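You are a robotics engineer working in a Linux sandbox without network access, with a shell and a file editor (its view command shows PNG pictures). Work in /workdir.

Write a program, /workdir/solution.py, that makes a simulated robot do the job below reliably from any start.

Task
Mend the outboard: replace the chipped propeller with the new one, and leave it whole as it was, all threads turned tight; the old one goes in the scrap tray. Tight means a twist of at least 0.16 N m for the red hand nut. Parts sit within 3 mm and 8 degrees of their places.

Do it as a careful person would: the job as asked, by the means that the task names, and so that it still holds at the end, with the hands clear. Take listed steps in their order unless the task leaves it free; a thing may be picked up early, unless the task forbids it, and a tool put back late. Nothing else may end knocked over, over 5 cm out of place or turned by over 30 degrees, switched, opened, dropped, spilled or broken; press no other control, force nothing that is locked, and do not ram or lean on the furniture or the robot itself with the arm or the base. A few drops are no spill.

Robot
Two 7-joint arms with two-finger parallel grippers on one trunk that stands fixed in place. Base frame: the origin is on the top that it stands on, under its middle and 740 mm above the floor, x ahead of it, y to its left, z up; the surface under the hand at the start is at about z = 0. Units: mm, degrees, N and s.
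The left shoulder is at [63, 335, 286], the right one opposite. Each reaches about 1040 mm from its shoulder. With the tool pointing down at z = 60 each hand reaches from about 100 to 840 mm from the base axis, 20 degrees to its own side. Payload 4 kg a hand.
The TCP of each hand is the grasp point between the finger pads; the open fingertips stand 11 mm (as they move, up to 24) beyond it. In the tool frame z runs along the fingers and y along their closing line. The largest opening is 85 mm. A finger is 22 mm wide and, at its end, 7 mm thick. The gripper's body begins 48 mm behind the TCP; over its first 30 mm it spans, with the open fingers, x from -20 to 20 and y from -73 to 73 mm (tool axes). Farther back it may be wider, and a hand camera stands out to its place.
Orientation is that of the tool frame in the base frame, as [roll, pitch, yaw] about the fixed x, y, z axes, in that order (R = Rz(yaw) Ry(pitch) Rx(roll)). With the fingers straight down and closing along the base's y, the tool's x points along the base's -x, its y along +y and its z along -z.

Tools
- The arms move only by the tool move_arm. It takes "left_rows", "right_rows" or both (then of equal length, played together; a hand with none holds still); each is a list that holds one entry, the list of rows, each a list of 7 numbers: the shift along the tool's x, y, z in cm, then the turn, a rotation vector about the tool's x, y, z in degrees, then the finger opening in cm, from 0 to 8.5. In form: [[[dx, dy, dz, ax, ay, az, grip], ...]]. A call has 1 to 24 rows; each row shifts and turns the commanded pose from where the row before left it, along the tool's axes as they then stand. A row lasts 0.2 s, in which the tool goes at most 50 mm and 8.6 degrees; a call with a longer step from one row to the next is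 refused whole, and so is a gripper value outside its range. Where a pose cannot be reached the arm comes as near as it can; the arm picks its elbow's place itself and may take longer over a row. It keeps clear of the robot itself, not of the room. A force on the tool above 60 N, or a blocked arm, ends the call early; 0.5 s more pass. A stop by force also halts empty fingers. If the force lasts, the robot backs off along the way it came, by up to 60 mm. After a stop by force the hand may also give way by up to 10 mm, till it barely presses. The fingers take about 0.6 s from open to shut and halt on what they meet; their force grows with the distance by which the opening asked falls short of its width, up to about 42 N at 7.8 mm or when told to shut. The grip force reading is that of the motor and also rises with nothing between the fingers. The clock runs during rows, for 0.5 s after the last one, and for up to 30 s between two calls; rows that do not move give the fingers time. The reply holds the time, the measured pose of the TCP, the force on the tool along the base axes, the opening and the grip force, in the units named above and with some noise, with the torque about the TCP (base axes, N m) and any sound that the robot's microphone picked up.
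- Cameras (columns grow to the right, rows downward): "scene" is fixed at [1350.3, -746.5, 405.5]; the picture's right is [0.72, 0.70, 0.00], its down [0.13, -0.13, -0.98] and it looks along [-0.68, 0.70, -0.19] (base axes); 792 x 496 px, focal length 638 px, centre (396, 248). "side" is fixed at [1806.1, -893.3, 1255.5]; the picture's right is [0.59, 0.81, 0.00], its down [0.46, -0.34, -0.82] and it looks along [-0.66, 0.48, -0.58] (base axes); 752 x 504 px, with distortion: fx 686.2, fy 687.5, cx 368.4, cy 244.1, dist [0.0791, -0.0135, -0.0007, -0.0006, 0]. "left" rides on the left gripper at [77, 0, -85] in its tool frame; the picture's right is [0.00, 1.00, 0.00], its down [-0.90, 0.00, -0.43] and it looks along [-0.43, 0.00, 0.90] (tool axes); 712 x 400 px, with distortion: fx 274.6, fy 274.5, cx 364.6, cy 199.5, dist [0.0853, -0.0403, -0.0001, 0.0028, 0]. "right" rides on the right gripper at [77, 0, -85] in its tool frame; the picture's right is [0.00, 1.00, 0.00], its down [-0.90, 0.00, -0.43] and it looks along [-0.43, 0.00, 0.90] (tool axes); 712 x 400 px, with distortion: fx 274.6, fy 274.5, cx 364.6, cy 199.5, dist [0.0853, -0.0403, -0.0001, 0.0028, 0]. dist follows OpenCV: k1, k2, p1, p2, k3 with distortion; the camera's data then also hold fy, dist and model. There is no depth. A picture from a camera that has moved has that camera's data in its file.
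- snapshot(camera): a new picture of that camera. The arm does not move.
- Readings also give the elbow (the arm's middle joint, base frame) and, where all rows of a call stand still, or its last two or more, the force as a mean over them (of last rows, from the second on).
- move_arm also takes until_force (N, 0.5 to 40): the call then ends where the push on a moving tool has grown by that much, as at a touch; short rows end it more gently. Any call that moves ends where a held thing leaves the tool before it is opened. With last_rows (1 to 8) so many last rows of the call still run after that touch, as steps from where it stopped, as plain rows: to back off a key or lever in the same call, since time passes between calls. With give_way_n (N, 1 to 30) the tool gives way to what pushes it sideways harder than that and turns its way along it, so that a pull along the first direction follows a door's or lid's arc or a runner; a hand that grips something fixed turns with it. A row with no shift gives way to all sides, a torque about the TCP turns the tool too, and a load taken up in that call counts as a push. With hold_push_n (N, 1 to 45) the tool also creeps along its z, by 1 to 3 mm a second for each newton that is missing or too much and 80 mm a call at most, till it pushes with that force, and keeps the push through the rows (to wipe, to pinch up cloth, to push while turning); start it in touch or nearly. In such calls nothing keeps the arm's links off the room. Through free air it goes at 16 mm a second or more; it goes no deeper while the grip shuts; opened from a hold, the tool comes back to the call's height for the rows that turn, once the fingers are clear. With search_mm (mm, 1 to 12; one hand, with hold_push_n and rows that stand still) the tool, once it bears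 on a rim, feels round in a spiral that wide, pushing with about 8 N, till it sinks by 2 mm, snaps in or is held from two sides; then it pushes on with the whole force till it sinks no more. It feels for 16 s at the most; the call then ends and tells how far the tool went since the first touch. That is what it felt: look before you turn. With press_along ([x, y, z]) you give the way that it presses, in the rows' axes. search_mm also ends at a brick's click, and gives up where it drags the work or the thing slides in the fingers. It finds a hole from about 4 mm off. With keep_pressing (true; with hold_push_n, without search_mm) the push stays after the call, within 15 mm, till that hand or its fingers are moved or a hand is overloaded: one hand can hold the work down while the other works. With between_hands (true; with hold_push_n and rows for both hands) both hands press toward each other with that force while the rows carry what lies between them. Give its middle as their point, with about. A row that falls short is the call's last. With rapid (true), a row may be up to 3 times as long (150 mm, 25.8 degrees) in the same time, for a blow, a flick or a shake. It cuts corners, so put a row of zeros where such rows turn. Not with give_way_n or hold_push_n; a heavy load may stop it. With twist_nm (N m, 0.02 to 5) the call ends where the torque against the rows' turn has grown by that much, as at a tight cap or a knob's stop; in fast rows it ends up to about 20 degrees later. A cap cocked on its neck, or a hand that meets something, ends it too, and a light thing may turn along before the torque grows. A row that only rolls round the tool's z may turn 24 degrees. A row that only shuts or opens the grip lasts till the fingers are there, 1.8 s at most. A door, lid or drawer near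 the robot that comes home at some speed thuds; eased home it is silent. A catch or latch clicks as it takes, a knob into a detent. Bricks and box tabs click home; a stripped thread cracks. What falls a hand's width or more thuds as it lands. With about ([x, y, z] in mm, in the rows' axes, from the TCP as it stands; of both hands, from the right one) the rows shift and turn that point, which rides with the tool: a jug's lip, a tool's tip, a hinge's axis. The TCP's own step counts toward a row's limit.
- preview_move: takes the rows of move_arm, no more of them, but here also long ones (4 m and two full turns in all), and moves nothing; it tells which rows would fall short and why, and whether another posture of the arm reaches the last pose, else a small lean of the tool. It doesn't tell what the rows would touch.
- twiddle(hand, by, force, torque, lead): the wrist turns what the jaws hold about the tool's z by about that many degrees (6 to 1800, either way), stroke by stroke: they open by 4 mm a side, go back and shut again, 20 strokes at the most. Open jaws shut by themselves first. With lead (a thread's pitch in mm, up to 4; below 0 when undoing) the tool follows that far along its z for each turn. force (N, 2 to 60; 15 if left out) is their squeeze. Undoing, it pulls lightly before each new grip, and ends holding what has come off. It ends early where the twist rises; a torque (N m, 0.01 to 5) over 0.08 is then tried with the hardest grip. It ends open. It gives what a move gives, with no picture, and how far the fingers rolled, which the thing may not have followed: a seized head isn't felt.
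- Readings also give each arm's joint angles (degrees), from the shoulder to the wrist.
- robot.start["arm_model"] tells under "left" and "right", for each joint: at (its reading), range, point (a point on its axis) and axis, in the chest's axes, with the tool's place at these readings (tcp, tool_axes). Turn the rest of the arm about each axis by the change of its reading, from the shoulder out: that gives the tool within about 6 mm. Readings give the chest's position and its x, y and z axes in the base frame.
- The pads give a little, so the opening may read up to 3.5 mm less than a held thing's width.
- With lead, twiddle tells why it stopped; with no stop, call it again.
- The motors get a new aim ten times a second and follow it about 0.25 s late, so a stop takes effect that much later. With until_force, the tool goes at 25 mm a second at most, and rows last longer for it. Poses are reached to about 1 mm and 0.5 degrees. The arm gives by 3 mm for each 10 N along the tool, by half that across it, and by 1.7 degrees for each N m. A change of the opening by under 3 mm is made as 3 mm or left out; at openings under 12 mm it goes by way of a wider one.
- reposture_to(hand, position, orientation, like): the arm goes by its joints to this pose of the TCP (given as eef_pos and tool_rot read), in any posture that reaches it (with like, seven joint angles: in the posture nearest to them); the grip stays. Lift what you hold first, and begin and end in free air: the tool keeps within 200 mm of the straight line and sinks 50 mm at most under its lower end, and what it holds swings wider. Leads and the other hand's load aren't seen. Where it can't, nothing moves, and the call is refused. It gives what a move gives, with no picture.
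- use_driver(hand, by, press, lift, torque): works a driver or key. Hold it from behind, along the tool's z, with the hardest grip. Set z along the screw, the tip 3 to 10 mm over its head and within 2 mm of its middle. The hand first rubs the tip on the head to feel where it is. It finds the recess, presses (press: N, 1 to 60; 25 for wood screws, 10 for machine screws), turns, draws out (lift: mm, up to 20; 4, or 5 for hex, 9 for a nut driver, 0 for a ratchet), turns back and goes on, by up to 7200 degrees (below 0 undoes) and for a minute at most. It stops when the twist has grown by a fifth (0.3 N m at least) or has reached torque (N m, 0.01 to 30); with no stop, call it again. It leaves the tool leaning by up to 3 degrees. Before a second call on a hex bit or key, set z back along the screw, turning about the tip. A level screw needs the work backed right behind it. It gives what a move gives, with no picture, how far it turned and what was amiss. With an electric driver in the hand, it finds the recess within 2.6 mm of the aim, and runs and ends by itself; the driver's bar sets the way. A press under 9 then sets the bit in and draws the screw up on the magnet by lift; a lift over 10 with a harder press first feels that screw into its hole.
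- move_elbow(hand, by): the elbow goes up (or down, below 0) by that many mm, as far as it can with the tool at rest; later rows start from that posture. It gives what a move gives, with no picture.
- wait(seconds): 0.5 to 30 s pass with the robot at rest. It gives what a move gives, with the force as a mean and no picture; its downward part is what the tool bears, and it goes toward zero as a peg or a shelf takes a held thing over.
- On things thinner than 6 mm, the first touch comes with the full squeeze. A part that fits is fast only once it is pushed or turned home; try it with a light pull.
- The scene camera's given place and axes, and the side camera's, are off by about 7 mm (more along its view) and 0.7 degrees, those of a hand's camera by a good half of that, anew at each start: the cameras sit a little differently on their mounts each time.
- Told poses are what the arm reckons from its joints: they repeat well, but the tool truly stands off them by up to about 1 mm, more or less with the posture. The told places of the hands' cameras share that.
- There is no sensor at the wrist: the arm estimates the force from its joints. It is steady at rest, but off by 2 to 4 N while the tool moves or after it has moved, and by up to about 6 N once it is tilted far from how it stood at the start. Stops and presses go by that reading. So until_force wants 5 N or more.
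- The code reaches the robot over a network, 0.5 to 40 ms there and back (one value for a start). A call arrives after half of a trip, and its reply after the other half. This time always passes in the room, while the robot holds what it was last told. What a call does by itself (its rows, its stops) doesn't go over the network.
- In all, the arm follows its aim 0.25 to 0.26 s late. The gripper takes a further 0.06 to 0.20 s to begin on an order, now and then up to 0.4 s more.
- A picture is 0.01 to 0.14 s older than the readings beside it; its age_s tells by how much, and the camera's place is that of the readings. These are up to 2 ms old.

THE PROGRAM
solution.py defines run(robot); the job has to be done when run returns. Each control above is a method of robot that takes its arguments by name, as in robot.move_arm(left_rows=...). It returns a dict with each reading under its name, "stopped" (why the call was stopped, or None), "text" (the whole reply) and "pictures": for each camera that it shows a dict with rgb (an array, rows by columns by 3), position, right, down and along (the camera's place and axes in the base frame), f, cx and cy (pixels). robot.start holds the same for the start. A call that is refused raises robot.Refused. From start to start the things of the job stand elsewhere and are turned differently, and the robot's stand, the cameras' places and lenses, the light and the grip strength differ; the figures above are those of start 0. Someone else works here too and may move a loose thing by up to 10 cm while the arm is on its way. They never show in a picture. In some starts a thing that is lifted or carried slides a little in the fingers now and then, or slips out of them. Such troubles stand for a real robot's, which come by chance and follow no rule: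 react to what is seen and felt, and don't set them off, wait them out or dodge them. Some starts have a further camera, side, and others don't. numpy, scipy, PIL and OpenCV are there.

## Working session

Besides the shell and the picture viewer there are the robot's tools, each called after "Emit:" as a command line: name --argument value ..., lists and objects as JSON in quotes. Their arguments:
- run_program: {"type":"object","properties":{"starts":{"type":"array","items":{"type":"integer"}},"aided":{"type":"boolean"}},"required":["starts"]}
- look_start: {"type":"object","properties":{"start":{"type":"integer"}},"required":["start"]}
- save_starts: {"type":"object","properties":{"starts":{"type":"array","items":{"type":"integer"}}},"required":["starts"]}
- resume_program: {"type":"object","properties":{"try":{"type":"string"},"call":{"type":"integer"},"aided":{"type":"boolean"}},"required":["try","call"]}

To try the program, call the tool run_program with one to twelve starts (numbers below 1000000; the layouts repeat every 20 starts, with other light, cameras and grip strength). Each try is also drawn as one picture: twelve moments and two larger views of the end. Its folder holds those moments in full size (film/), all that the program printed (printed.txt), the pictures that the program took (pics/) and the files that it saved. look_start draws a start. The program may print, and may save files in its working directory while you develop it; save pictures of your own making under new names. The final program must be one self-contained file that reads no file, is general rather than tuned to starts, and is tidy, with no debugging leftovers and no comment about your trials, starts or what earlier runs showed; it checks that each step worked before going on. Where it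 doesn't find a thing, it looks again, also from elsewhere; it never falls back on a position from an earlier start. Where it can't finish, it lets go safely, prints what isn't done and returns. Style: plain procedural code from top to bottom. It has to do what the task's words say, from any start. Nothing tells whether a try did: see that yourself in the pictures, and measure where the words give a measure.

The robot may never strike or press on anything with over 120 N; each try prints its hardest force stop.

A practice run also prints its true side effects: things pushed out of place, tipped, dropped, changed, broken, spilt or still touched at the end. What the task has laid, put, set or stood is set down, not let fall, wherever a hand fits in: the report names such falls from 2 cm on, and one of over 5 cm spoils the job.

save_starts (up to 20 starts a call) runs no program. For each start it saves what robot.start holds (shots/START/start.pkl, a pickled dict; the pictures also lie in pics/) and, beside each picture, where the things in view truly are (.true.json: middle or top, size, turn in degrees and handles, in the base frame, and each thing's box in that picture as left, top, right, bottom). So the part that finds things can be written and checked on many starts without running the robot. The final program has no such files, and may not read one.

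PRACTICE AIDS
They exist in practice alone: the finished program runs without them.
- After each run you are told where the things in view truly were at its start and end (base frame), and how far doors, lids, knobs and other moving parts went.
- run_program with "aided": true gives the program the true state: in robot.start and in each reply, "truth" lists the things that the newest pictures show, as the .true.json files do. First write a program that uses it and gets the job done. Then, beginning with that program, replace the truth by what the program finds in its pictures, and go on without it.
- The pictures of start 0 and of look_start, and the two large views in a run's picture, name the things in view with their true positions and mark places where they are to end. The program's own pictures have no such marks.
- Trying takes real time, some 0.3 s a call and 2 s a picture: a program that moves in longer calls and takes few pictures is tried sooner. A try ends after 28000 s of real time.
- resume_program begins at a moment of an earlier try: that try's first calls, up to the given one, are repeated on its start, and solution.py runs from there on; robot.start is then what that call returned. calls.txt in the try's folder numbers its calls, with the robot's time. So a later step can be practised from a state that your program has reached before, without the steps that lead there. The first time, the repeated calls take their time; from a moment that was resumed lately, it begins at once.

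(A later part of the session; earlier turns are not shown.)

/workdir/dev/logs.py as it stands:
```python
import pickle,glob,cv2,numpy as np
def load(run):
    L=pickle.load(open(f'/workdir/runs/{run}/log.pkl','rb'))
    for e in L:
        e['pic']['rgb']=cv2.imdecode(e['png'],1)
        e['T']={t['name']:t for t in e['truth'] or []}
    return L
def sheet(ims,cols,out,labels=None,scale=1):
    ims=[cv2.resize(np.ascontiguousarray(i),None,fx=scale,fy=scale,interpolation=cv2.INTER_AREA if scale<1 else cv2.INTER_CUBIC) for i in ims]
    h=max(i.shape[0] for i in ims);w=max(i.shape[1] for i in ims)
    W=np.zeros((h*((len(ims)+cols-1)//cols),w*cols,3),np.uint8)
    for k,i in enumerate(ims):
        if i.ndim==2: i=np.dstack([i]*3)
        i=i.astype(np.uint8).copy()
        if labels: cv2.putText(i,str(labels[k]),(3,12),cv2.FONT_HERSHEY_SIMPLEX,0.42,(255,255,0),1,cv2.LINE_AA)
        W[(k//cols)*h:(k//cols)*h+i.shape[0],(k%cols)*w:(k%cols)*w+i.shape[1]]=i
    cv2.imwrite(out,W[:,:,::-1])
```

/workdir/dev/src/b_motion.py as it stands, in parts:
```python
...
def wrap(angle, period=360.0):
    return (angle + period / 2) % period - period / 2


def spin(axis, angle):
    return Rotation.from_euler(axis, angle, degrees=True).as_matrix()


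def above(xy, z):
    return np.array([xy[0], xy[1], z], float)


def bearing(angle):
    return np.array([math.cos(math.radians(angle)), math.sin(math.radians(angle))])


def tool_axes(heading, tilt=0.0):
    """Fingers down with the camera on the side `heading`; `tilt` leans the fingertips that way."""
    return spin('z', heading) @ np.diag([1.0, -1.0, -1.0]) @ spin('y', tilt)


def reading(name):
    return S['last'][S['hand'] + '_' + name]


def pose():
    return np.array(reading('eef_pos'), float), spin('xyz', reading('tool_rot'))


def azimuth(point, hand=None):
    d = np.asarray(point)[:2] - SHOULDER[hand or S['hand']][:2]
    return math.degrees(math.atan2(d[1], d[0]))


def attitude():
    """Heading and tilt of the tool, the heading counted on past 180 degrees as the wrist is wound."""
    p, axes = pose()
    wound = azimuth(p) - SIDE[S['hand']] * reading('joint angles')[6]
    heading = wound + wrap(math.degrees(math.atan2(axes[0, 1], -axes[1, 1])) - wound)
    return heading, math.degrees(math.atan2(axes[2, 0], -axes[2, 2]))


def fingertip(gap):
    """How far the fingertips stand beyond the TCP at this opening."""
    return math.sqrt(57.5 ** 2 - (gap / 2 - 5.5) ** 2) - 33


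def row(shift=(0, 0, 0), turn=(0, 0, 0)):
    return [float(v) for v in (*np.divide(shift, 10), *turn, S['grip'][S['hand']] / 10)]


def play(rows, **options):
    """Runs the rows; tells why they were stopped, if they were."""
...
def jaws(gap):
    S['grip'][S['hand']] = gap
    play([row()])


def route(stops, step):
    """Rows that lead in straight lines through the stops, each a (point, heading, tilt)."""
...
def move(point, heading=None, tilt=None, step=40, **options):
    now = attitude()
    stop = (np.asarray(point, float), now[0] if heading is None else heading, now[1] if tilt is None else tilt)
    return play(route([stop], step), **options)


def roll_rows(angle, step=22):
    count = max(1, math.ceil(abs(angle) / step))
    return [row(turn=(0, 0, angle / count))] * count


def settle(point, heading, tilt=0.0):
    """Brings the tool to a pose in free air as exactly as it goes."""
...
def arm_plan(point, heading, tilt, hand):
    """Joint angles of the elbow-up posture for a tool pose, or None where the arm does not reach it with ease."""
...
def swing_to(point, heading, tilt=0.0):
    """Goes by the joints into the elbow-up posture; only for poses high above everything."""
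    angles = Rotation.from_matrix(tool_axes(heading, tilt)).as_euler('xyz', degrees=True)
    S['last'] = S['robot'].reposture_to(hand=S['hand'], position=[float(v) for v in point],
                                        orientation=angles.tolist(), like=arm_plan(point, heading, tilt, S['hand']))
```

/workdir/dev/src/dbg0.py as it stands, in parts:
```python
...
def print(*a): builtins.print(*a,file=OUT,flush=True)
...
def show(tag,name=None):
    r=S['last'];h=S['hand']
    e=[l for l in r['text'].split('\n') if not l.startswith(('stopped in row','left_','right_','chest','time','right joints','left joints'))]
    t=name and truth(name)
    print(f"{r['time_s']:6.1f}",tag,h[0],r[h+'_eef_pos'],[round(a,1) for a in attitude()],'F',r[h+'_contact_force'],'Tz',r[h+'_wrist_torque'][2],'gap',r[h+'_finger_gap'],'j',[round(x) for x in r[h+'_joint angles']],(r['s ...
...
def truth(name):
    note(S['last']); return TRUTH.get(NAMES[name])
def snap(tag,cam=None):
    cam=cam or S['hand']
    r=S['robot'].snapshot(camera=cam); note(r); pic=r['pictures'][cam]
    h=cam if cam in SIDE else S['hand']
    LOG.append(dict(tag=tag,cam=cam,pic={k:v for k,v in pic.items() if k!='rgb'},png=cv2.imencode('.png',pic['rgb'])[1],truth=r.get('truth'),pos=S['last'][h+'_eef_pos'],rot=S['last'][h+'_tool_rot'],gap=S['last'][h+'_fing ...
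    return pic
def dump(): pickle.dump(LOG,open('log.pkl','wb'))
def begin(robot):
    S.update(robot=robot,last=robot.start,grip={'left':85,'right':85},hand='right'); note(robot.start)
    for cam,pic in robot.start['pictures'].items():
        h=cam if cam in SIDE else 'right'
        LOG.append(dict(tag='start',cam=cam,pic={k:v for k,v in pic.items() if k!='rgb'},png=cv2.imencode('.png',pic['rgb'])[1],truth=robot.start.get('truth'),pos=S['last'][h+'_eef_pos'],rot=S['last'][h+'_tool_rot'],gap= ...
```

View /workdir/dev/m.png

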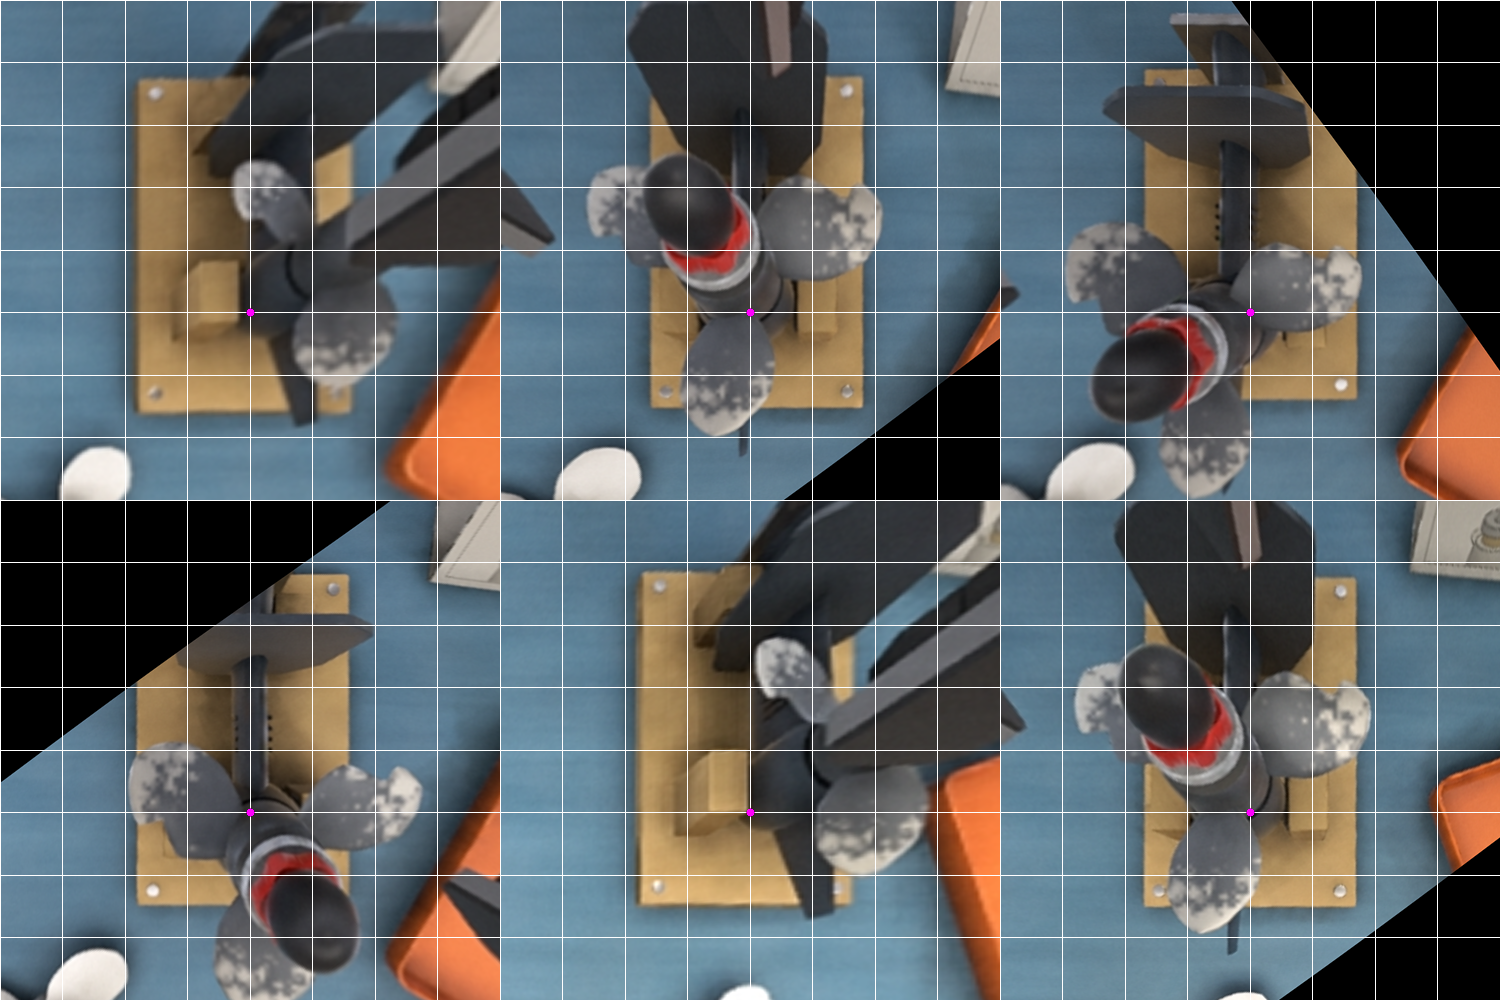

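View /workdir/dev/b.png

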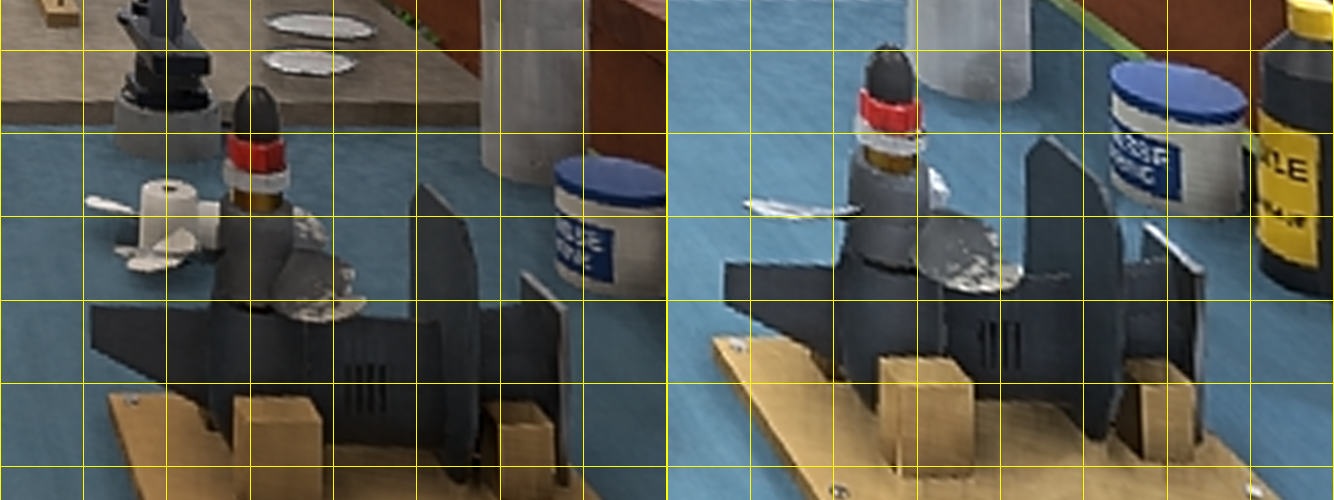

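```bash
cd /workdir/dev/src
cat > c_vision.py <<'EOF'


# ---------------------------------------------------------------- seeing

def lens(pic):
    matrix = np.array([[pic['f'], 0, pic['cx']], [0, pic.get('fy', pic['f']), pic['cy']], [0, 0, 1.0]])
    return matrix, np.array(pic.get('dist', np.zeros(5)), float)


def project(pic, points):
    """Pixels of points in the base frame; what lies behind or far beside the camera falls off the picture."""
    matrix, (k1, k2, p1, p2, k3) = lens(pic)
    q = (np.asarray(points, float) - pic['position']) @ pic['axes'].T
    depth = np.maximum(q[..., 2], 1e-3)
    x, y = q[..., 0] / depth, q[..., 1] / depth
    r2 = np.minimum(x * x + y * y, 2.6)
    k = 1 + r2 * (k1 + r2 * (k2 + r2 * k3))
    u = x * k + 2 * p1 * x * y + p2 * (r2 + 2 * x * x)
    v = y * k + p1 * (r2 + 2 * y * y) + 2 * p2 * x * y
    uv = np.stack([u * matrix[0, 0] + matrix[0, 2], v * matrix[1, 1] + matrix[1, 2]], -1)
    return np.where(r2[..., None] < 2.6, uv - 0.5, -1e4)


def on_level(pic, pixels, z):
    """Where the rays through these pixels meet the level z."""
    flat = cv2.undistortPoints(np.reshape(pixels, (-1, 1, 2)).astype(float) + 0.5, *lens(pic))[:, 0]
    rays = np.c_[flat, np.ones(len(flat))] @ pic['axes']
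    return pic['position'] + rays * (z - pic['position'][2]) / np.minimum(rays[:, 2:], -1e-3)


def sample(image, uv):
    """Values of an image at pixels of any shape; zero off the picture."""
    out = [ndimage.map_coordinates(layer, [uv[..., 1], uv[..., 0]], order=1, output=np.float32)
           for layer in np.moveaxis(np.atleast_3d(image), 2, 0)]
    return out[0] if image.ndim == 2 else np.stack(out, -1)


def develop(raw):
    """A picture with its colours balanced on the blue top, and masks of the colours that matter."""
    pic = dict(raw, position=np.array(raw['position'], float),
               axes=np.array([raw['right'], raw['down'], raw['along']], float))
    rgb = cv2.GaussianBlur(raw['rgb'].astype(np.float32), (0, 0), 0.7) + 1
    r, g, b = np.moveaxis(rgb, 2, 0)
    bluish = (b > 1.18 * r) & (g > 1.12 * r) & (b > 0.95 * g) & (b > 50)
    if bluish.sum() > 2000:
        rgb *= TOP_COLOUR / np.median(rgb[bluish], axis=0)
    r, g, b = np.moveaxis(rgb, 2, 0)
    warmth = (g - b) / np.maximum(r - b, 1)
    pic['rgb'] = rgb
    pic['top'] = (b > 1.27 * r) & (g > 1.16 * r) & (b < 1.33 * g) & (b > 45)
    pic['red'] = (r > 1.7 * g) & (r > 55) & (warmth < 0.13)
    pic['orange'] = (r > 1.5 * g) & (r > 2 * b) & (r > 115) & (warmth > 0.16) & (warmth < 0.48)
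    pic['yellow'] = (r > 1.4 * b) & (warmth > 0.48) & (warmth < 1.2) & (r > 30)
    pic['grey'] = (b < 1.27 * r) & (r < 1.3 * b) & ~pic['red']
    return pic


def blobs(mask, least):
    """The pixels (column, row) of each connected patch of a mask."""
    labels, _ = ndimage.label(mask)
    found = []
    for index, window in enumerate(ndimage.find_objects(labels), 1):
        rows, columns = np.nonzero(labels[window] == index)
        if len(rows) >= least:
            found.append(np.c_[columns + window[1].start, rows + window[0].start])
    return found


def ground_view(pic, name, z):
    """A mask of the picture laid onto the map's cells at the level z."""
    return sample(pic[name].astype(np.float32), project(pic, np.dstack([GRID, np.full(GRID.shape[:2], z)])))


def cell(xy):
    index = np.rint((np.asarray(xy)[..., :2] - GRID[0, 0]) / CELL).astype(int)
    return tuple(np.moveaxis(np.clip(index, 0, np.array(GRID.shape[:2]) - 1), -1, 0))


def in_frame(origin, yaw):
    """The map's cells in a frame at `origin`, turned by `yaw`."""
    return (GRID - origin[:2]) @ spin('z', yaw)[:2, :2]


def carve(pic):
    """Lowers the height map wherever the picture shows the bare top behind."""
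    clear = cv2.erode(pic['top'].astype(np.uint8), np.ones((3, 3), np.uint8)).astype(np.float32)
    for z in np.arange(0, TALLEST, 15.0):
        open_cells = S['heights'] > z
        points = np.c_[GRID[open_cells], np.full(open_cells.sum(), z)]
        S['heights'][open_cells] = np.where(sample(clear, project(pic, points)) > 0.9, z, S['heights'][open_cells])


def table_outline():
    """The cells of the top: all within the outline of its largest bare patch."""
    bare = ndimage.binary_opening(S['heights'] == 0, iterations=2)
    cells = np.vstack([b for b in blobs(bare, 200)] or [np.zeros((1, 2), int)])
    return cv2.fillConvexPoly(np.zeros(bare.shape, np.uint8), cv2.convexHull(cells.astype(np.int32)), 1) > 0


def find_stack(pics):
    """Where the red nut on the shaft is, as most pictures agree."""
    level = SEAT['nut'] + 8
    seen = []
    for index, pic in enumerate(pics):
        for patch in blobs(cv2.dilate(pic['red'].astype(np.uint8), np.ones((3, 3), np.uint8)), 25):
            points = on_level(pic, patch, level)
            middle = points.mean(axis=0)
            width = np.ptp(patch, axis=0).max() * np.linalg.norm(middle - pic['position']) / pic['f']
            if 22 < width < 85 and S['heights'][cell(middle)] > 0 and S['table'][cell(middle)]:
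                seen.append((index, middle[:2]))
    best = []
    for _, xy in seen:
        group = {index: other for index, other in seen if np.linalg.norm(other - xy) < 28}
        if len(group) > len(best):
            best = list(group.values())
    return np.median(best, axis=0) if len(best) >= 2 else None


def find_stand_yaw(pics):
    """The turn of the stand's wooden board about the shaft."""
    wood = sum(ground_view(pic, 'yellow', BOARD_TOP) - ground_view(pic, 'top', BOARD_TOP) for pic in pics)
    scores = []
    for yaw in range(360):
        x, y = np.moveaxis(in_frame(S['shaft'], yaw), 2, 0)
        inside = np.minimum(STAND[0][0] - abs(x), np.minimum(y - STAND[0][1], STAND[0][2] - y))
        scores.append((np.clip(inside / CELL + 0.5, 0, 1) * wood).sum())
    return float(np.argmax(ndimage.gaussian_filter1d(scores, 1.5, mode='wrap')))


def find_tray(pics, earlier=None):
    """Middle and turn of the orange tray; where the pictures leave it open, as near to `earlier` as they allow."""
    orange = sum(ground_view(pic, 'orange', 15) for pic in pics) * S['table']
    bare = sum(ground_view(pic, 'top', 15) for pic in pics)
    evidence = ((orange - bare) / np.maximum(orange + bare, 1)).astype(np.float32)
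    offsets = np.moveaxis(np.mgrid[-20:21, -20:21], 0, 2) * CELL
    pull = 0 if earlier is None else 0.1 * np.linalg.norm(GRID - earlier[0], axis=2)
    best = (60, None, None)
    for yaw in range(0, 90, 3):
        square = np.clip((TRAY_HALF - abs(offsets @ spin('z', yaw)[:2, :2]).max(axis=2)) / CELL + 0.5, 0, 1)
        score = cv2.filter2D(evidence, -1, square.astype(np.float32), borderType=cv2.BORDER_CONSTANT) - pull
        if score.max() > best[0]:
            best = (score.max(), GRID[score > score.max() - 6].mean(axis=0), yaw)
    return None if best[1] is None else best[1:]
EOF
cat > a_head.py <<'EOF'
import math

import cv2
import numpy as np
from scipy import ndimage, optimize
from scipy.spatial.transform import Rotation

# The robot (mm).
SHOULDER = {'left': np.array([60.0, 330.0, 286.0]), 'right': np.array([60.0, -330.0, 286.0])}
SIDE = {'left': 1, 'right': -1}
UPPER_ARM, FOREARM, HAND = 420.8, 314.4, 309.5
UP = np.array([0.0, 0.0, 1.0])

# The outboard on its stand: the level of each part's underside on the shaft, and the stand as boxes
# (half width, from, to, height) in a frame on the shaft whose y runs up the outboard's leg.
SEAT = {'old': 118.0, 'new': 118.0, 'spacer': 170.0, 'ring': 182.0, 'nut': 193.0, 'cap': 210.0}
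SHAFT_TOP = 221.0
BOARD_TOP = 12.0
STAND = [(85, -75, 190, BOARD_TOP), (58, -24, 24, 64), (46, 128, 166, 64), (16, -102, 176, 110),
         (32, -32, 32, 118), (66, 106, 124, 198), (44, 162, 178, 130)]
TRAY_HALF, TRAY_FLOOR, TRAY_RIM = 120.0, 4.0, 30.0

# The map of the work top.
CELL = 10.0
GRID = np.moveaxis(np.mgrid[-150:1200:CELL, -700:900:CELL], 0, 2)
TALLEST = 285.0
TOP_COLOUR = np.array([78.0, 104.0, 122.0], np.float32)

S = {}


class Stuck(Exception):
    """The job cannot go on."""

EOF
cd /workdir; cat > dev/t3.py <<'EOF'
import sys,glob,time; sys.path.insert(0,'dev')
from logs import *
exec(''.join(open(f'dev/src/{n}.py').read() for n in('a_head','b_motion','c_vision')))
runs=sorted(glob.glob('runs/01[45]_*'),key=lambda r:int(r.split('start')[1]))
ims=[];lab=[]
for r in runs:
    t0=time.time()
    L=load(r[5:]); T={}
    for e in L: T.update(e['T'])
    P=[develop(e['pic']) for e in L if e['cam'] in SIDE and e['tag'] in('start','rest1')]
    S['heights']=np.full(GRID.shape[:2],TALLEST)
    for p in P: carve(p)
    S['table']=table_outline()
    sh=find_stack(P); tr=find_tray(P); 
    tt=T['scrap tray']; tt=tt.get('top',tt.get('centre')); ts=np.array(T['red hand nut']['centre'][:2]); S['shaft']=ts
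    C=[develop(e['pic']) for e in L if e['tag'] in('cal','way')]
    for p in C: carve(p)
    print(r[5:],'shaft',sh if sh is None else (sh-ts).round(0),'tray',(tr[0]-tt[:2]).round(0),wrap(tr[1]-T['scrap tray']['yaw'],90),'yaw',wrap(find_stand_yaw(P+C)-T['chipped propeller']['yaw']),wrap(find_stand_yaw(C)-T['chipped propeller']['yaw']),round(time.time()-t0,1))
    im=cv2.applyColorMap((S['heights']/TALLEST*255).astype(np.uint8),cv2.COLORMAP_TURBO)[:,:,::-1].copy(); im[~S['table']]//=2
    ims.append(im[::-1,::-1]); lab.append(r[9:])
sheet(ims,4,'dev/m.png',lab,2.5)
EOF
python3 dev/t3.py
```

```text
014_start0 shaft [-5.  1.] tray [10. -6.] -2.0 yaw 0.0 0.0 0.5
014_start1 shaft [ 5. -3.] tray [ 5. -2.] 2.0 yaw -1.0 0.0 0.5
014_start2 shaft [-8.  5.] tray [12.  2.] 0.0 yaw 0.0 0.0 0.5
014_start3 shaft None tray [8. 5.] 2.0 yaw 0.0 0.0 0.5
014_start4 shaft [-4.  6.] tray [ 2. -2.] 1.0 yaw 0.0 0.0 0.5
014_start5 shaft None tray [7. 0.] 1.0 yaw 0.0 0.0 0.5
014_start6 shaft None tray [8. 0.] -2.0 yaw 1.0 0.0 0.4
014_start7 shaft [-2.  2.] tray [20.  4.] -2.0 yaw 0.0 0.0 0.5
014_start8 shaft [-15.   1.] tray [5. 1.] 0.0 yaw 0.0 0.0 0.5
014_start9 shaft [ 2. -4.] tray [  1. -10.] 0.0 yaw -1.0 0.0 0.5
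015_start10 shaft [-3. -4.] tray [ 0. -7.] -1.0 yaw 0.0 0.0 0.5
015_start11 shaft None tray [11. -4.] 0.0 yaw 0.0 -1.0 0.5
015_start12 shaft [-8. -1.] tray [ 5. -1.] -1.0 yaw 0.0 -1.0 0.5
015_start13 shaft [ 1. 11.] tray [-1.  5.] -1.0 yaw 0.0 0.0 0.5
015_start15 shaft None tray [7. 3.] -1.0 yaw 0.0 0.0 0.5
015_start19 shaft [-1. 10.] tray [ 1. -1.] -1.0 yaw 0.0 0.0 0.5
```

View /workdir/dev/m.png

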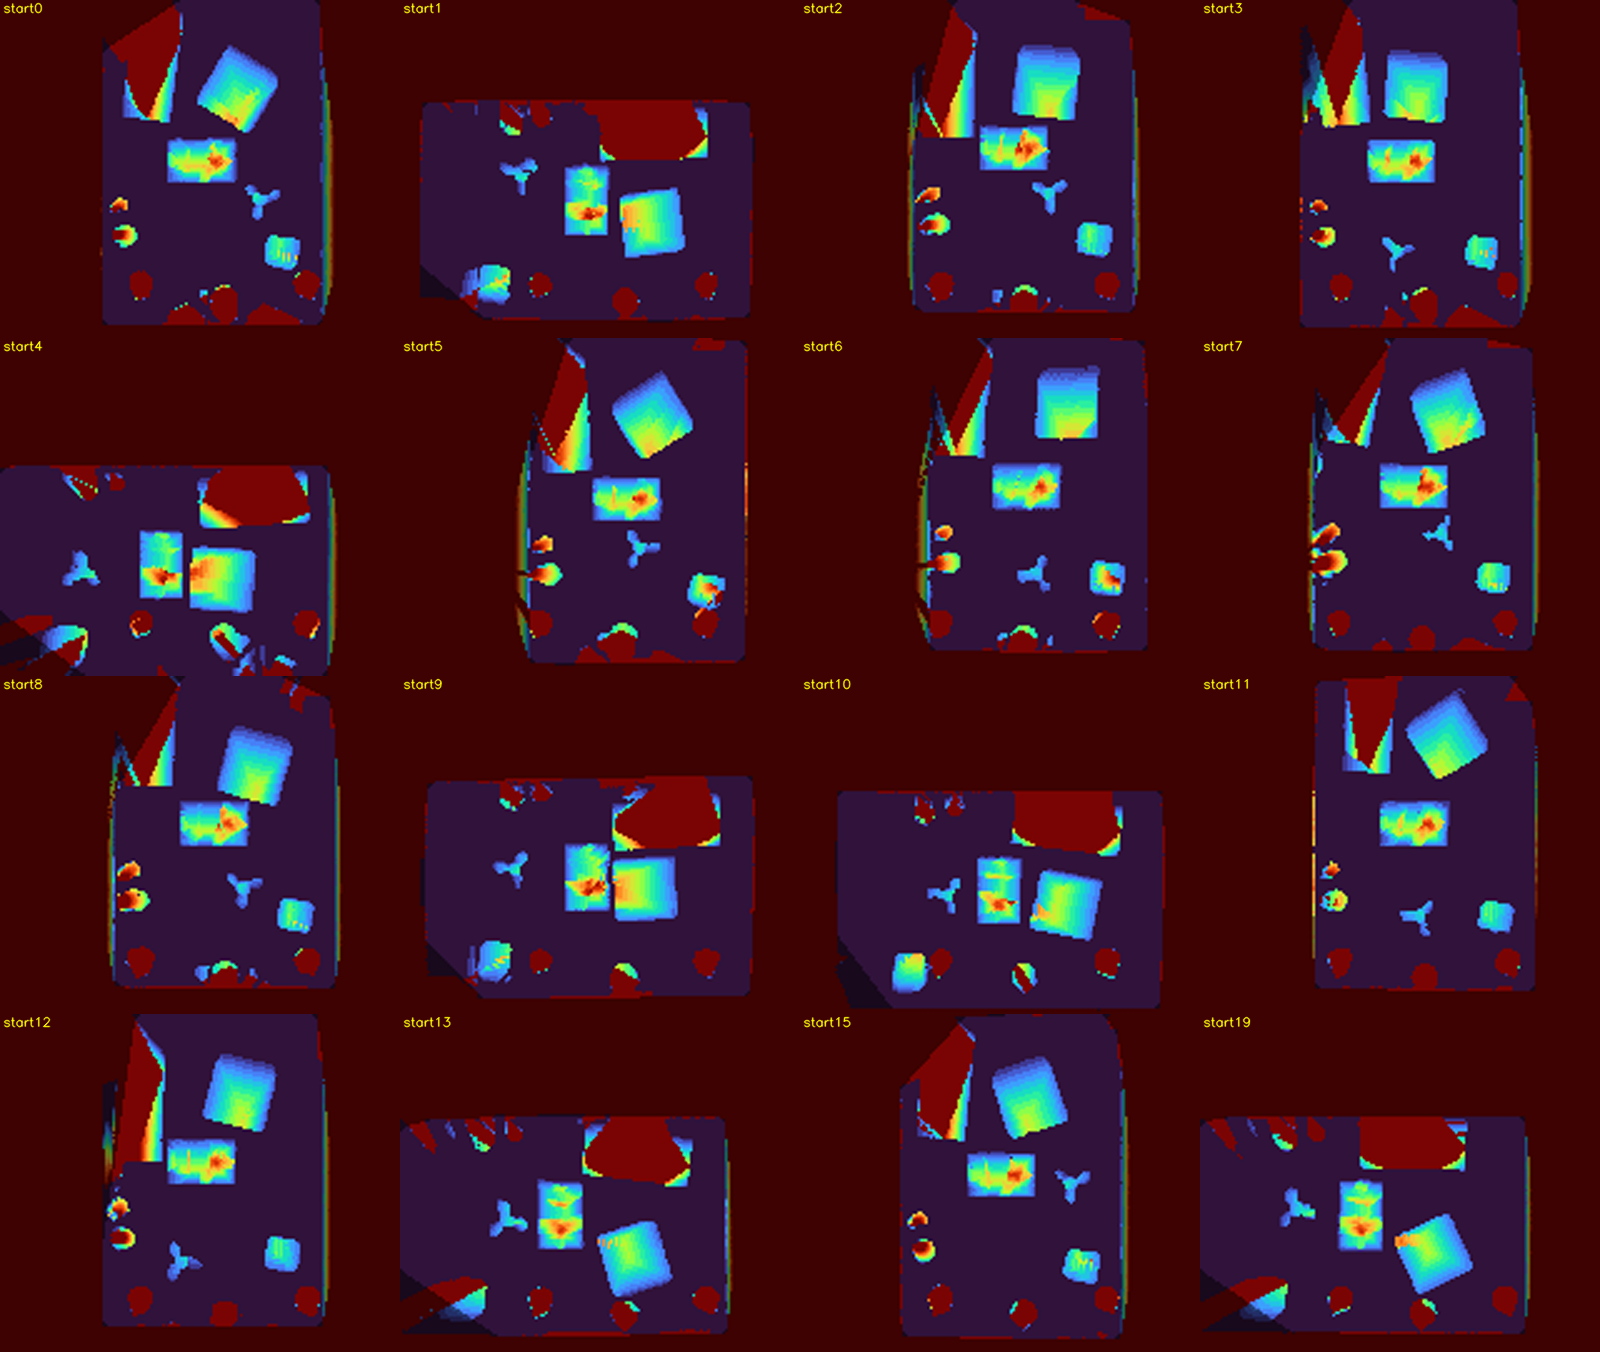

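```bash
cd /workdir; cat > dev/t4.py <<'EOF'
import sys,glob,time; sys.path.insert(0,'dev')
from logs import *
exec(''.join(open(f'dev/src/{n}.py').read() for n in('a_head','b_motion','c_vision')))
runs=sorted(glob.glob('runs/01[45]_*'),key=lambda r:int(r.split('start')[1]))
D=[]
for r in runs:
    L=load(r[5:]); T={}
    for e in L: T.update(e['T'])
    t=T['new propeller']; c=np.array([*t['handles'][0][:2],0.]); 
    for e in L:
        if e['cam'] not in SIDE: continue
        p=develop(e['pic']); uv=project(p,c+26*UP); dist=np.linalg.norm(c-p['position'])
        if dist>520 or not(0<uv[0]<712 and 0<uv[1]<400): continue
        lab,_=ndimage.label(~p['top']); m=lab==lab[int(uv[1]),int(uv[0])]
        ys,xs=np.nonzero(m); 
        if m.sum()>9000 or m.sum()<500 or xs.min()<3 or ys.min()<3 or xs.max()>708 or ys.max()>396: continue
        m&=p['grey']|(p['rgb'][...,0]>140); 
        x0,y0=max(xs.min()-12,0),max(ys.min()-12,0); x1,y1=xs.max()+12,ys.max()+12
        D.append((p,c,t['yaw'],m[y0:y1,x0:x1].astype(np.float32),np.array([x0,y0])))
print(len(D))
A=np.linspace(0,2*np.pi,28,endpoint=False)
def shapes(q,c,yaw):
    rc,a,b,pitch,zc,delta,rake,r0,r1,egg,skew=q
    out=[np.r_[np.c_[r0*np.cos(A),r0*np.sin(A),0*A],np.c_[r1*np.cos(A),r1*np.sin(A),0*A+52]]+c]
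    x=a*np.cos(A); y=b*np.sin(A)*(1+egg*np.cos(A))+skew*x
    bl=np.c_[rc+x,y*np.cos(np.radians(pitch)),zc+y*np.sin(np.radians(pitch))+rake*x]
    for k in range(3): out.append(bl@spin('z',yaw+delta+120*k).T+c)
    return out
def render(d,q,sh=(0,0)):
    p,c,yaw,m,o=d; im=np.zeros((m.shape[0]*4,m.shape[1]*4),np.uint8)
    for s in shapes(q,c,yaw):
        cv2.fillConvexPoly(im,cv2.convexHull(np.rint(((project(p,s)-o+sh+.5)*4-.5)*16).astype(np.int32)),255,shift=4)
    return cv2.resize(im,m.shape[::-1],interpolation=cv2.INTER_AREA)/255.
def aligned(d,q):
    r=render(d,q); sh=(np.array(ndimage.center_of_mass(d[3]))-ndimage.center_of_mass(r))[::-1]
    return render(d,q,sh)
def res(q): return np.concatenate([cv2.GaussianBlur(aligned(d,q)-d[3],(0,0),1.0).ravel() for d in D])
best=None
for pitch in(-25,25):
    q0=np.array([52,33,25,pitch,24,-90,0.01,23,21,0.01,0.01])
    st=np.array([1,1,1,2,1,1,.04,.7,.7,.05,.04])
    f=optimize.least_squares(lambda x:res(q0+(x-10)*st),np.full(11,10.),diff_step=0.05,max_nfev=12); q=q0+(f.x-10)*st
    print(f.cost,q.round(2))
    if best is None or f.cost<best[0]: best=(f.cost,q)
q=best[1]; ims=[]
for d in D[:24]:
    p,c,yaw,m,o=d; im=np.clip(p['rgb'][o[1]:o[1]+m.shape[0],o[0]:o[0]+m.shape[1]],0,255).astype(np.uint8); k=240/max(m.shape)
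    im=cv2.resize(im,None,fx=k,fy=k,interpolation=cv2.INTER_CUBIC); r=cv2.resize(aligned(d,q),im.shape[1::-1])>0.5
    im[r^ndimage.binary_erosion(r)]=(255,0,0); ims.append(im)
sheet(ims,8,'dev/m.png')
EOF
time python3 dev/t4.py
```

```text
17
617.7291782658313 [ 5.044e+01  3.549e+01  2.865e+01  1.851e+01  1.909e+01 -9.303e+01
  3.000e-02  2.581e+01  2.267e+01  5.000e-02 -1.000e-01]
612.4343797146537 [ 5.091e+01  3.513e+01  2.869e+01  1.839e+01  1.910e+01 -9.308e+01
  3.000e-02  2.588e+01  2.273e+01  3.000e-02 -1.000e-01]
real	0m12.415s
user	0m14.963s
sys	0m0.502s
```

View /workdir/dev/m.png

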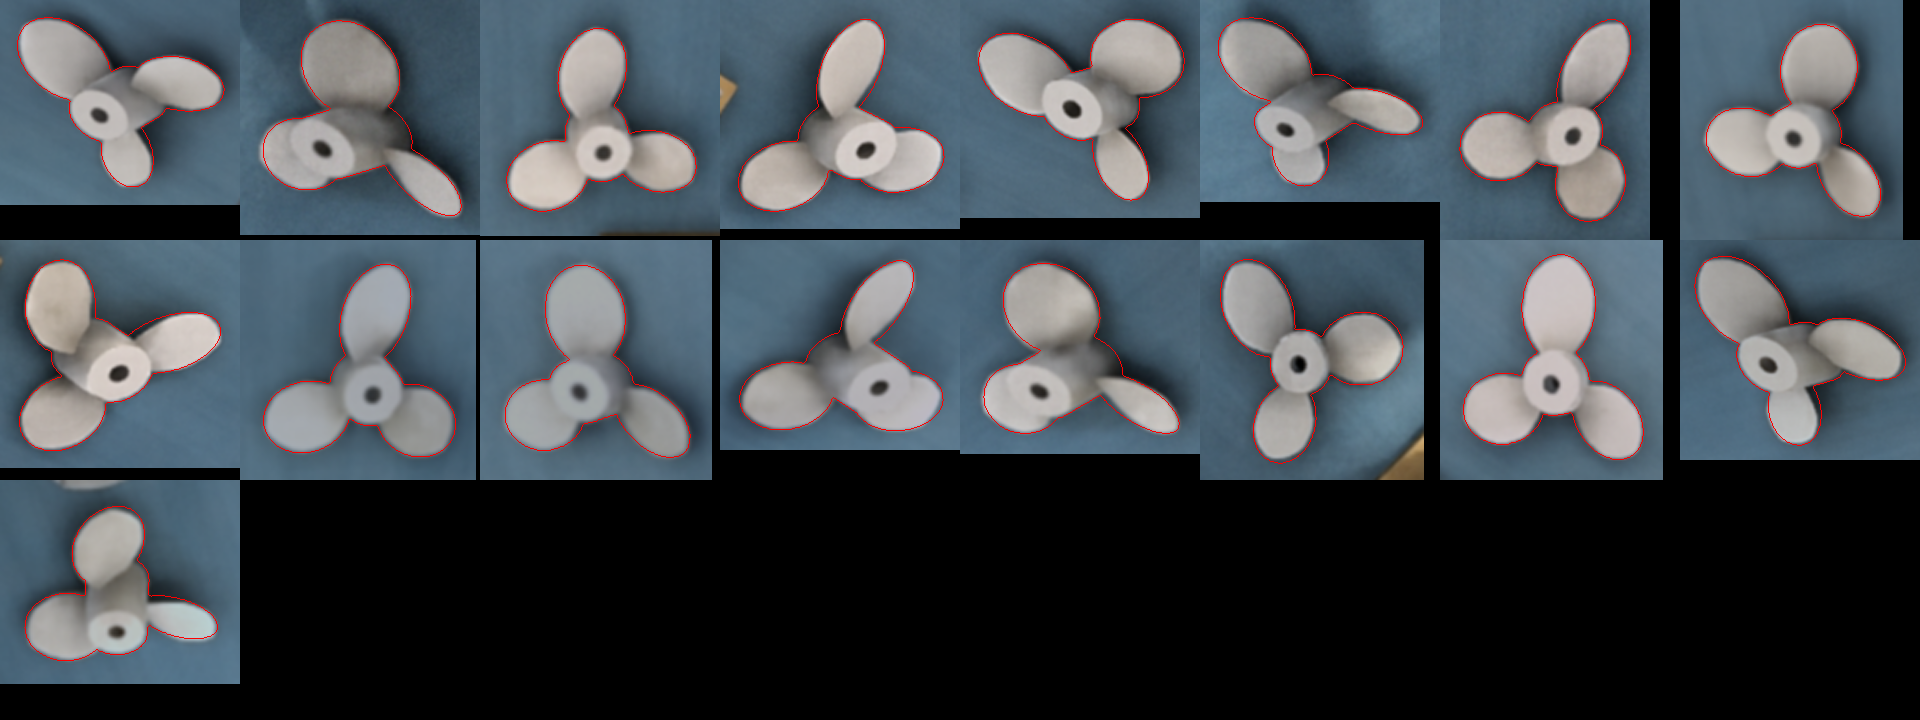

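```bash
cd /workdir/dev/src
python3 - <<'EOF'
s=open('a_head.py').read()
s=s.replace('''# The map of''','''# The parts: radius, height, width between the shut jaws, and the TCP's height over the underside when gripped.
RADIUS = {'cap': 14.0, 'nut': 17.0, 'ring': 19.5, 'spacer': 15.0, 'old': 86.0, 'new': 86.0}
HEIGHT = {'cap': 30.0, 'nut': 16.0, 'ring': 11.0, 'spacer': 12.0, 'old': 52.0, 'new': 52.0}
WIDTH = {'cap': 27.8, 'nut': 33.4, 'ring': 38.0, 'spacer': 29.2, 'old': 44.0, 'new': 44.0}
RISE = {'cap': 25.5, 'nut': 25.3, 'ring': 24.5, 'spacer': 25.5, 'old': 61.0, 'new': 61.0}
PITCH = 1.5
HOVER = 55.0

# The map of''')
s+='''
class Lost(Exception):
    """The part is not in the fingers."""

'''
open('a_head.py','w').write(s)
EOF
cat > d_plan.py <<'EOF'


# ---------------------------------------------------------------- keeping clear

def stand_heights():
    x, y = np.moveaxis(in_frame(S['shaft'], S['stand_yaw']), 2, 0)
    return np.max([top * ((abs(x) < half) & (y > start) & (y < end)) for half, start, end, top in STAND], axis=0)


def tray_depth():
    """How far each cell lies inside the tray's rim."""
    return TRAY_HALF - abs(in_frame(*S['tray'])).max(axis=2)


def distance_to(xy):
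    return np.linalg.norm(GRID - np.asarray(xy)[:2], axis=2)


def obstacles(without=None):
    """The height of everything on the top as it now stands, leaving out one part."""
    depth = tray_depth()
    layers = [S['heights'] * S['table'], stand_heights(), TRAY_RIM * (abs(depth) < 8),
              SHAFT_TOP * (distance_to(S['shaft']) < 9)]
    for name, place in S['places'].items():
        if name != without and place is not None:
            away = distance_to(place['at'])
            layers.append((place['at'][2] + HEIGHT[name] / 2) * (away < min(RADIUS[name], 24) + 2))
            layers.append((place['at'][2] + 8) * (away < RADIUS[name]))
    return np.max(layers, axis=0)


def hand_points(gap):
    """Points on the outside of the hand, in the tool's frame."""
    tip, half = fingertip(gap), gap / 2
    finger = [(half + 2, tip), (half + 8, tip), (half + 13, -8), (half + 26, -32), (half + 31, -50)]
    points = [(x, side * y, z) for x in (-11, 11) for side in (-1, 1) for y, z in finger]
    points += [(x, y, -48) for x in (-20, 20) for y in (-20, 20)]
    points += [(*(46 * bearing(a)), z) for a in range(0, 360, 45) for z in (-85, -140, -200)]
    points += [(x, y, z) for x in (55, 78, 100) for y in (-22, 22) for z in (-68, -110)]
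    return np.array(points, float)


def room_map(heights):
    """For each level, how far each cell is from anything that stands higher."""
    return np.array([np.minimum(ndimage.distance_transform_edt(heights <= z) * CELL, 200)
                     for z in np.arange(0, SHAFT_TOP + 80, CELL)])


def clearance(room, point, heading, tilt, gap):
    points = point + hand_points(gap) @ tool_axes(heading, tilt).T
    where = np.c_[np.maximum(points[:, 2] - 3, 0), points[:, :2] - GRID[0, 0]] / CELL
    return ndimage.map_coordinates(room, where.T, order=1, mode='nearest').min()


def travel(goal, heading, tilt=0.0):
    """Up, round the shoulder over everything on the way, and down to the goal."""
    start, (heading0, tilt0) = pose()[0], attitude()
    hub, held = SHOULDER[S['hand']], S['held']
    heights = ndimage.maximum_filter(obstacles(held), size=5)
    reach0, reach1 = (np.linalg.norm((p - hub)[:2]) for p in (start, goal))
    count = max(1, math.ceil(np.linalg.norm((goal - start)[:2]) / 15))
    outline = hand_points(S['grip'][S['hand']] if held is None else WIDTH[held])
    load = [] if held is None else [above(r * bearing(a), -RISE[held])
                                    for r in (0, RADIUS[held] / 2, RADIUS[held]) for a in range(0, 360, 30)]
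    way, needs = [], []
    for s in np.linspace(0, 1, count + 1):
        xy = hub[:2] + (reach0 + s * (reach1 - reach0)) * bearing(azimuth(start) + s * (azimuth(goal) - azimuth(start)))
        stance = heading0 + s * (heading - heading0), tilt0 + s * (tilt - tilt0)
        points = np.vstack([outline @ tool_axes(*stance).T, *load])
        needs.append(np.max(heights[cell(xy + points[:, :2])] - points[:, 2]) + 12)
        way.append((xy, stance))
    stops = []
    for index in [*range(0, count, 5), count]:
        xy, stance = way[index]
        z = max(*needs[max(index - 5, 0):], min(goal[2], start[2] + (goal[2] - start[2]) * index / count) if start[2] > goal[2] else goal[2])
        z = max(z, start[2] + (goal[2] - start[2]) * index / count)
        while z > goal[2] and not arm_plan(above(xy, z), *stance, S['hand']):
            z -= 5
        stops.append((above(xy, z), *stance))
    if np.linalg.norm((goal - start)[:2]) < 10 and abs(heading - heading0) < 5 and abs(tilt - tilt0) < 5:
        stops = []
    stopped = play(route(stops + [(goal, heading, tilt)], 40))
    check_hold()
    if stopped or np.linalg.norm(pose()[0] - goal) > 8:
        raise Stuck('the hand did not get through to %s' % np.round(goal))


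def check_hold():
    if S['held'] and reading('finger_gap') < 8:
        raise Lost()
    if S['held'] and 'left the tool' in (S['last']['stopped'] or ''):
        raise Lost()
EOF
cat > x2.py <<'EOF'

def look(tag):
    return develop(snap(tag))

def rest():
    swing_to(np.array([300,380*SIDE[S['hand']],480.]),90*SIDE[S['hand']])

def true_place(name):
    t=truth(name); at=np.array(t['centre'],float)
    if name in('old','new'): at[:2]=t['handles'][0][:2]
    return dict(at=at,yaw=t['yaw'],tilt=t['tilt'])

def survey():
    pics=[develop(S['robot'].start['pictures'][h]) for h in SIDE]
    for hand in SIDE:
        S['hand']=hand; rest(); pics.append(look('rest1'))
    for hand in ('right','left'):
        S['hand']=hand; move([480,200*SIDE[hand],440]); pics.append(look('rest2')); move([300,380*SIDE[hand],480])
    S['heights']=np.full(GRID.shape[:2],TALLEST)
    for p in pics: carve(p)
    S['table']=table_outline()
    print('stack',find_stack(pics),truth('nut')['centre'])
    S['shaft']=np.array(truth('nut')['centre'][:2]); sh=S['shaft']
    S['tray']=find_tray(pics); S['hand']='right' if sh[0]>450 else 'left'
    az=azimuth(sh); side=SIDE[S['hand']]
    move(above((pose()[0][:2]+sh)/2,400),az+90*side); S['grip'][S['hand']]=60
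    for d in (90,0,-90):
        if d<90: play(roll_rows(attitude()[0]-az-d*side))
        settle(above(sh,280),az+d*side); pics.append(look('cal')); carve(pics[-1])
    S['stand_yaw']=find_stand_yaw(pics)
    S['places']={n:dict(at=above(sh,SEAT[n]+HEIGHT[n]/2),yaw=S['stand_yaw']) for n in('cap','nut','ring','spacer','old')}
    S['places']['new']=true_place('new')
    known=(tray_depth()>-35)|ndimage.binary_dilation(stand_heights()>0,iterations=2)|(distance_to(sh)<100)|(distance_to(S['places']['new']['at'])<105)
    S['heights'][known]=0
    S['work']=az+wrap(S['stand_yaw']+15-az,30)

def parking_spot(name):
    heights=obstacles(name); room=room_map(heights)
    inland=ndimage.distance_transform_edt(S['table'])*CELL
    score=np.minimum(room[0],85)*2+np.minimum(room[7],150)+np.minimum(inland,220)-0.5*distance_to(S['shaft'])
    score[(room[0]<55)|(inland<60)|(tray_depth()>0)]=-1e9
    for index in np.argsort(-score,axis=None)[:3000:]:
        xy=GRID.reshape(-1,2)[index]; p=above(xy,RISE[name]); az=azimuth(xy)
        for d in (0,30,-30,60,-60):
            if all(arm_plan(p+z*UP,az+d,0,S['hand']) for z in(0,240)) and np.linalg.norm(xy-SHOULDER[S['hand']][:2])>280 and clearance(room,p,az+d,0,WIDTH[name]+24)>30: return xy,az+d
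    raise Stuck('no room')

def grab(name,p,heading,tilt=0):
    S['grip'][S['hand']]=WIDTH[name]+24
    travel(p+HOVER*UP,heading,tilt); settle(p+HOVER*UP,heading,tilt); look('hover '+name); show('hover',name)
    if S['places'][name]['at'][2]<100:
        t=true_place(name)
        if np.linalg.norm(t['at'][:2]-p[:2])>1.6 and tilt==0: print('MOVED',t); S['places'][name]=t; return False
    st=move(p,heading,tilt,step=10,until_force=8); settle(p,heading,tilt); look('open '+name); 
    if S['places'][name]['at'][2]<100:
        t=true_place(name)
        if np.linalg.norm(t['at'][:2]-p[:2])>1.6 and tilt==0: print('MOVED LATE',t); S['places'][name]=t; move(p+HOVER*UP); return False
    jaws(0); show('shut',name); S['held']=name; look('shut '+name); check_hold()
    return True

def lower(z,force=5):
    p=pose()[0]
    st=move(above(p,z),step=4,until_force=force); check_hold(); return st

def release(name,yaw):
    jaws(WIDTH[name]+24); S['held']=None
    show('released',name)
    move(pose()[0]+HOVER*UP); look('left '+name); S['places'][name]=true_place(name); show('left',name)

def off_shaft(name,tilt=0):
    p=above(S['shaft'],SEAT[name]+RISE[name])
    if name=='old': p=above(S['shaft'],SEAT[name]+42)-fingertip(44)*tool_axes(S['work'],tilt)[:,2]
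    if name=='nut': unscrew()
    else: grab(name,p,S['work'],tilt)
    S['offset']=pose()[0]-above(S['shaft'],SEAT[name])
    move(above(pose()[0],p[2]-SEAT[name]+SHAFT_TOP+14),step=15); show('lifted',name); check_hold(); look('lifted '+name)

def unscrew():
    start=S['work']-90; z=SEAT['nut']+RISE['nut']; h=S['hand']
    if not S.get('free'):
      grab('nut',above(S['shaft'],z),start); S['held']=None
      for stroke in range(20):
        S['grip'][h]=0
        rows=[row()]+[row((0,0,-PITCH/16),(0,0,-22.5))]*8
        play(rows); z+=PITCH/2
        if stroke>=10:
            st=move(pose()[0]+8*UP,step=2,until_force=8); show('pull','nut')
            if not st: break
        jaws(WIDTH['nut']+14); play(roll_rows(180)); settle(above(S['shaft'],min(z,227.3)),start); show('stroke %d'%stroke,'nut')
      S['free']=True
    else: grab('nut',above(S['shaft'],z+9),S['work'])
    S['held']='nut'

def park(name):
    xy,heading=parking_spot(name); print('park',name,xy,heading)
    travel(above(xy,150),heading); look('spot '+name); show('spot',name)
    move(above(xy,RISE[name]+14)); check_hold(); lower(RISE[name]-4); show('down',name)
    release(name,0); S['places'][name]['heading']=heading

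def take(name):
    for _ in range(5):
        pl=S['places'][name]; az=azimuth(pl['at'])
        if pl.get('tilt',0)>10 and abs(pl['tilt']-180)>10 or pl['at'][2]>HEIGHT[name]/2+14: raise Stuck('odd pose %s %s'%(name,pl))
        heading=pl.get('heading',az+wrap(pl['yaw']+15-az,30))
        if grab(name,above(pl['at'],pl['at'][2]-HEIGHT[name]/2+RISE[name]),heading): return heading-pl['yaw']
    raise Stuck('take')

def onto_shaft(name,heading):
    top=above(S['shaft'],SHAFT_TOP+RISE[name]+10)
    travel(top,heading); settle(top,heading); check_hold(); look('over '+name); show('over',name)
    t=true_place(name); d=S['shaft']-t['at'][:2]
    if np.linalg.norm(d)>1.5: print('SLID',d); top[:2]+=d; settle(top,heading)
    seat=SEAT[name]+RISE[name]+(9 if name=='nut' else 0)
    lower(seat-4,6); show('touch',name)
    if pose()[0][2]>seat+6:
        play([row()]*3,hold_push_n=7,search_mm=4); show('search',name); check_hold()
        lower(seat-4,6); show('touch',name)
    look('seated '+name)

def screw():
    h=S['hand']; start=S['work']+90; z=pose()[0][2]
    jaws(WIDTH['nut']+14); S['held']=None; z=SEAT['nut']+RISE['nut']+9
    for stroke in range(20):
        play(roll_rows(attitude()[0]-start)); settle(above(S['shaft'],max(z,SEAT['nut']+RISE['nut'])),start); base=reading('wrist_torque')[2]
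        jaws(0)
        n=8 if stroke<10 else 24
        st=play([row((0,0,PITCH/2/n),(0,0,180/n))]*n,twist_nm=0.35); z-=PITCH/2; show('screw %d base %.2f'%(stroke,base),'nut')
        if st:
            for k in range(12):
                if reading('wrist_torque')[2]-base>0.48: break
                play([row(turn=(0,0,2))]); show('  creep','nut')
            else: st=None
        jaws(WIDTH['nut']+14)
        if st: break
    release('nut',0)

def press_cap():
    for k in range(6):
        play([row((0,0,1.5))]*2); show('press','cap')
        if 'snap' in S['last']['text']: break
    play([row((0,0,-1.5))]*2*(k)); show('eased','cap')
    release('cap',0)

def to_tray():
    mid=S['tray'][0]; az=azimuth(mid)
    tilt=next(t for t in range(0,60,5) if arm_plan(above(mid,115),az,t,S['hand']))
    print('tilt',tilt)
    off_shaft('old',tilt); off=S['offset']
    off=spin('z',az-S['work'])@off
    travel(above(mid,TRAY_RIM+20)+off,az,tilt); look('over tray'); show('over tray','old')
    lower(off[2]-3); show('down','old'); release('old',0)

def recover(name):
    show('LOST',name); S['held']=None; look('lost '+name)
    S['last']=S['robot'].wait(seconds=2); snap('lostscene','scene'); S['places'][name]=true_place(name); print('LOSTAT',name,S['places'][name])
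    S['grip'][S['hand']]=85
    at=S['places'][name]['at']; az=azimuth(at)
    if np.linalg.norm(at[:2]-S['shaft'])<4 and at[2]>100: return True
    if at[2]<0: raise Stuck('on the floor')
    for z,d in((300,0),(200,60),(130,-60)):
        try: travel(above(at,max(z,at[2]+120)),az+d); look('find '+name)
        except Stuck as e: print(e)
    S['places'][name]=true_place(name)
    return False

def job():
    survey()
    for name in('cap','nut','ring','spacer'):
        while True:
            try: off_shaft(name); park(name); break
            except Lost:
                if not recover(name): break
    while True:
        try: to_tray(); break
        except Lost:
            if not recover('old'): break
    for name in('new','spacer','ring','nut','cap'):
        for attempt in range(4):
            try:
                rel=take(name); az=azimuth(S['shaft'])
                heading=az+wrap(rel+S['stand_yaw']-az,120) if name=='new' else S['work']
                move(pose()[0]+30*UP); check_hold(); look('raised '+name)
                onto_shaft(name,heading)
                screw() if name=='nut' else press_cap() if name=='cap' else release(name,0)
                break
            except Lost:
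                if recover(name): break
    travel(above(S['shaft'],295),S['work']); look('end'); move([300,380*SIDE[S['hand']],480])

def run(robot):
    begin(robot); S['held']=None
    try: job()
    except Stuck as e: print('STUCK',e); builtins.print('STUCK',e)
    finally: dump()
EOF
cat a_head.py b_motion.py c_vision.py d_plan.py dbg0.py x2.py > ../../solution.py
```

```text
(no output)
```

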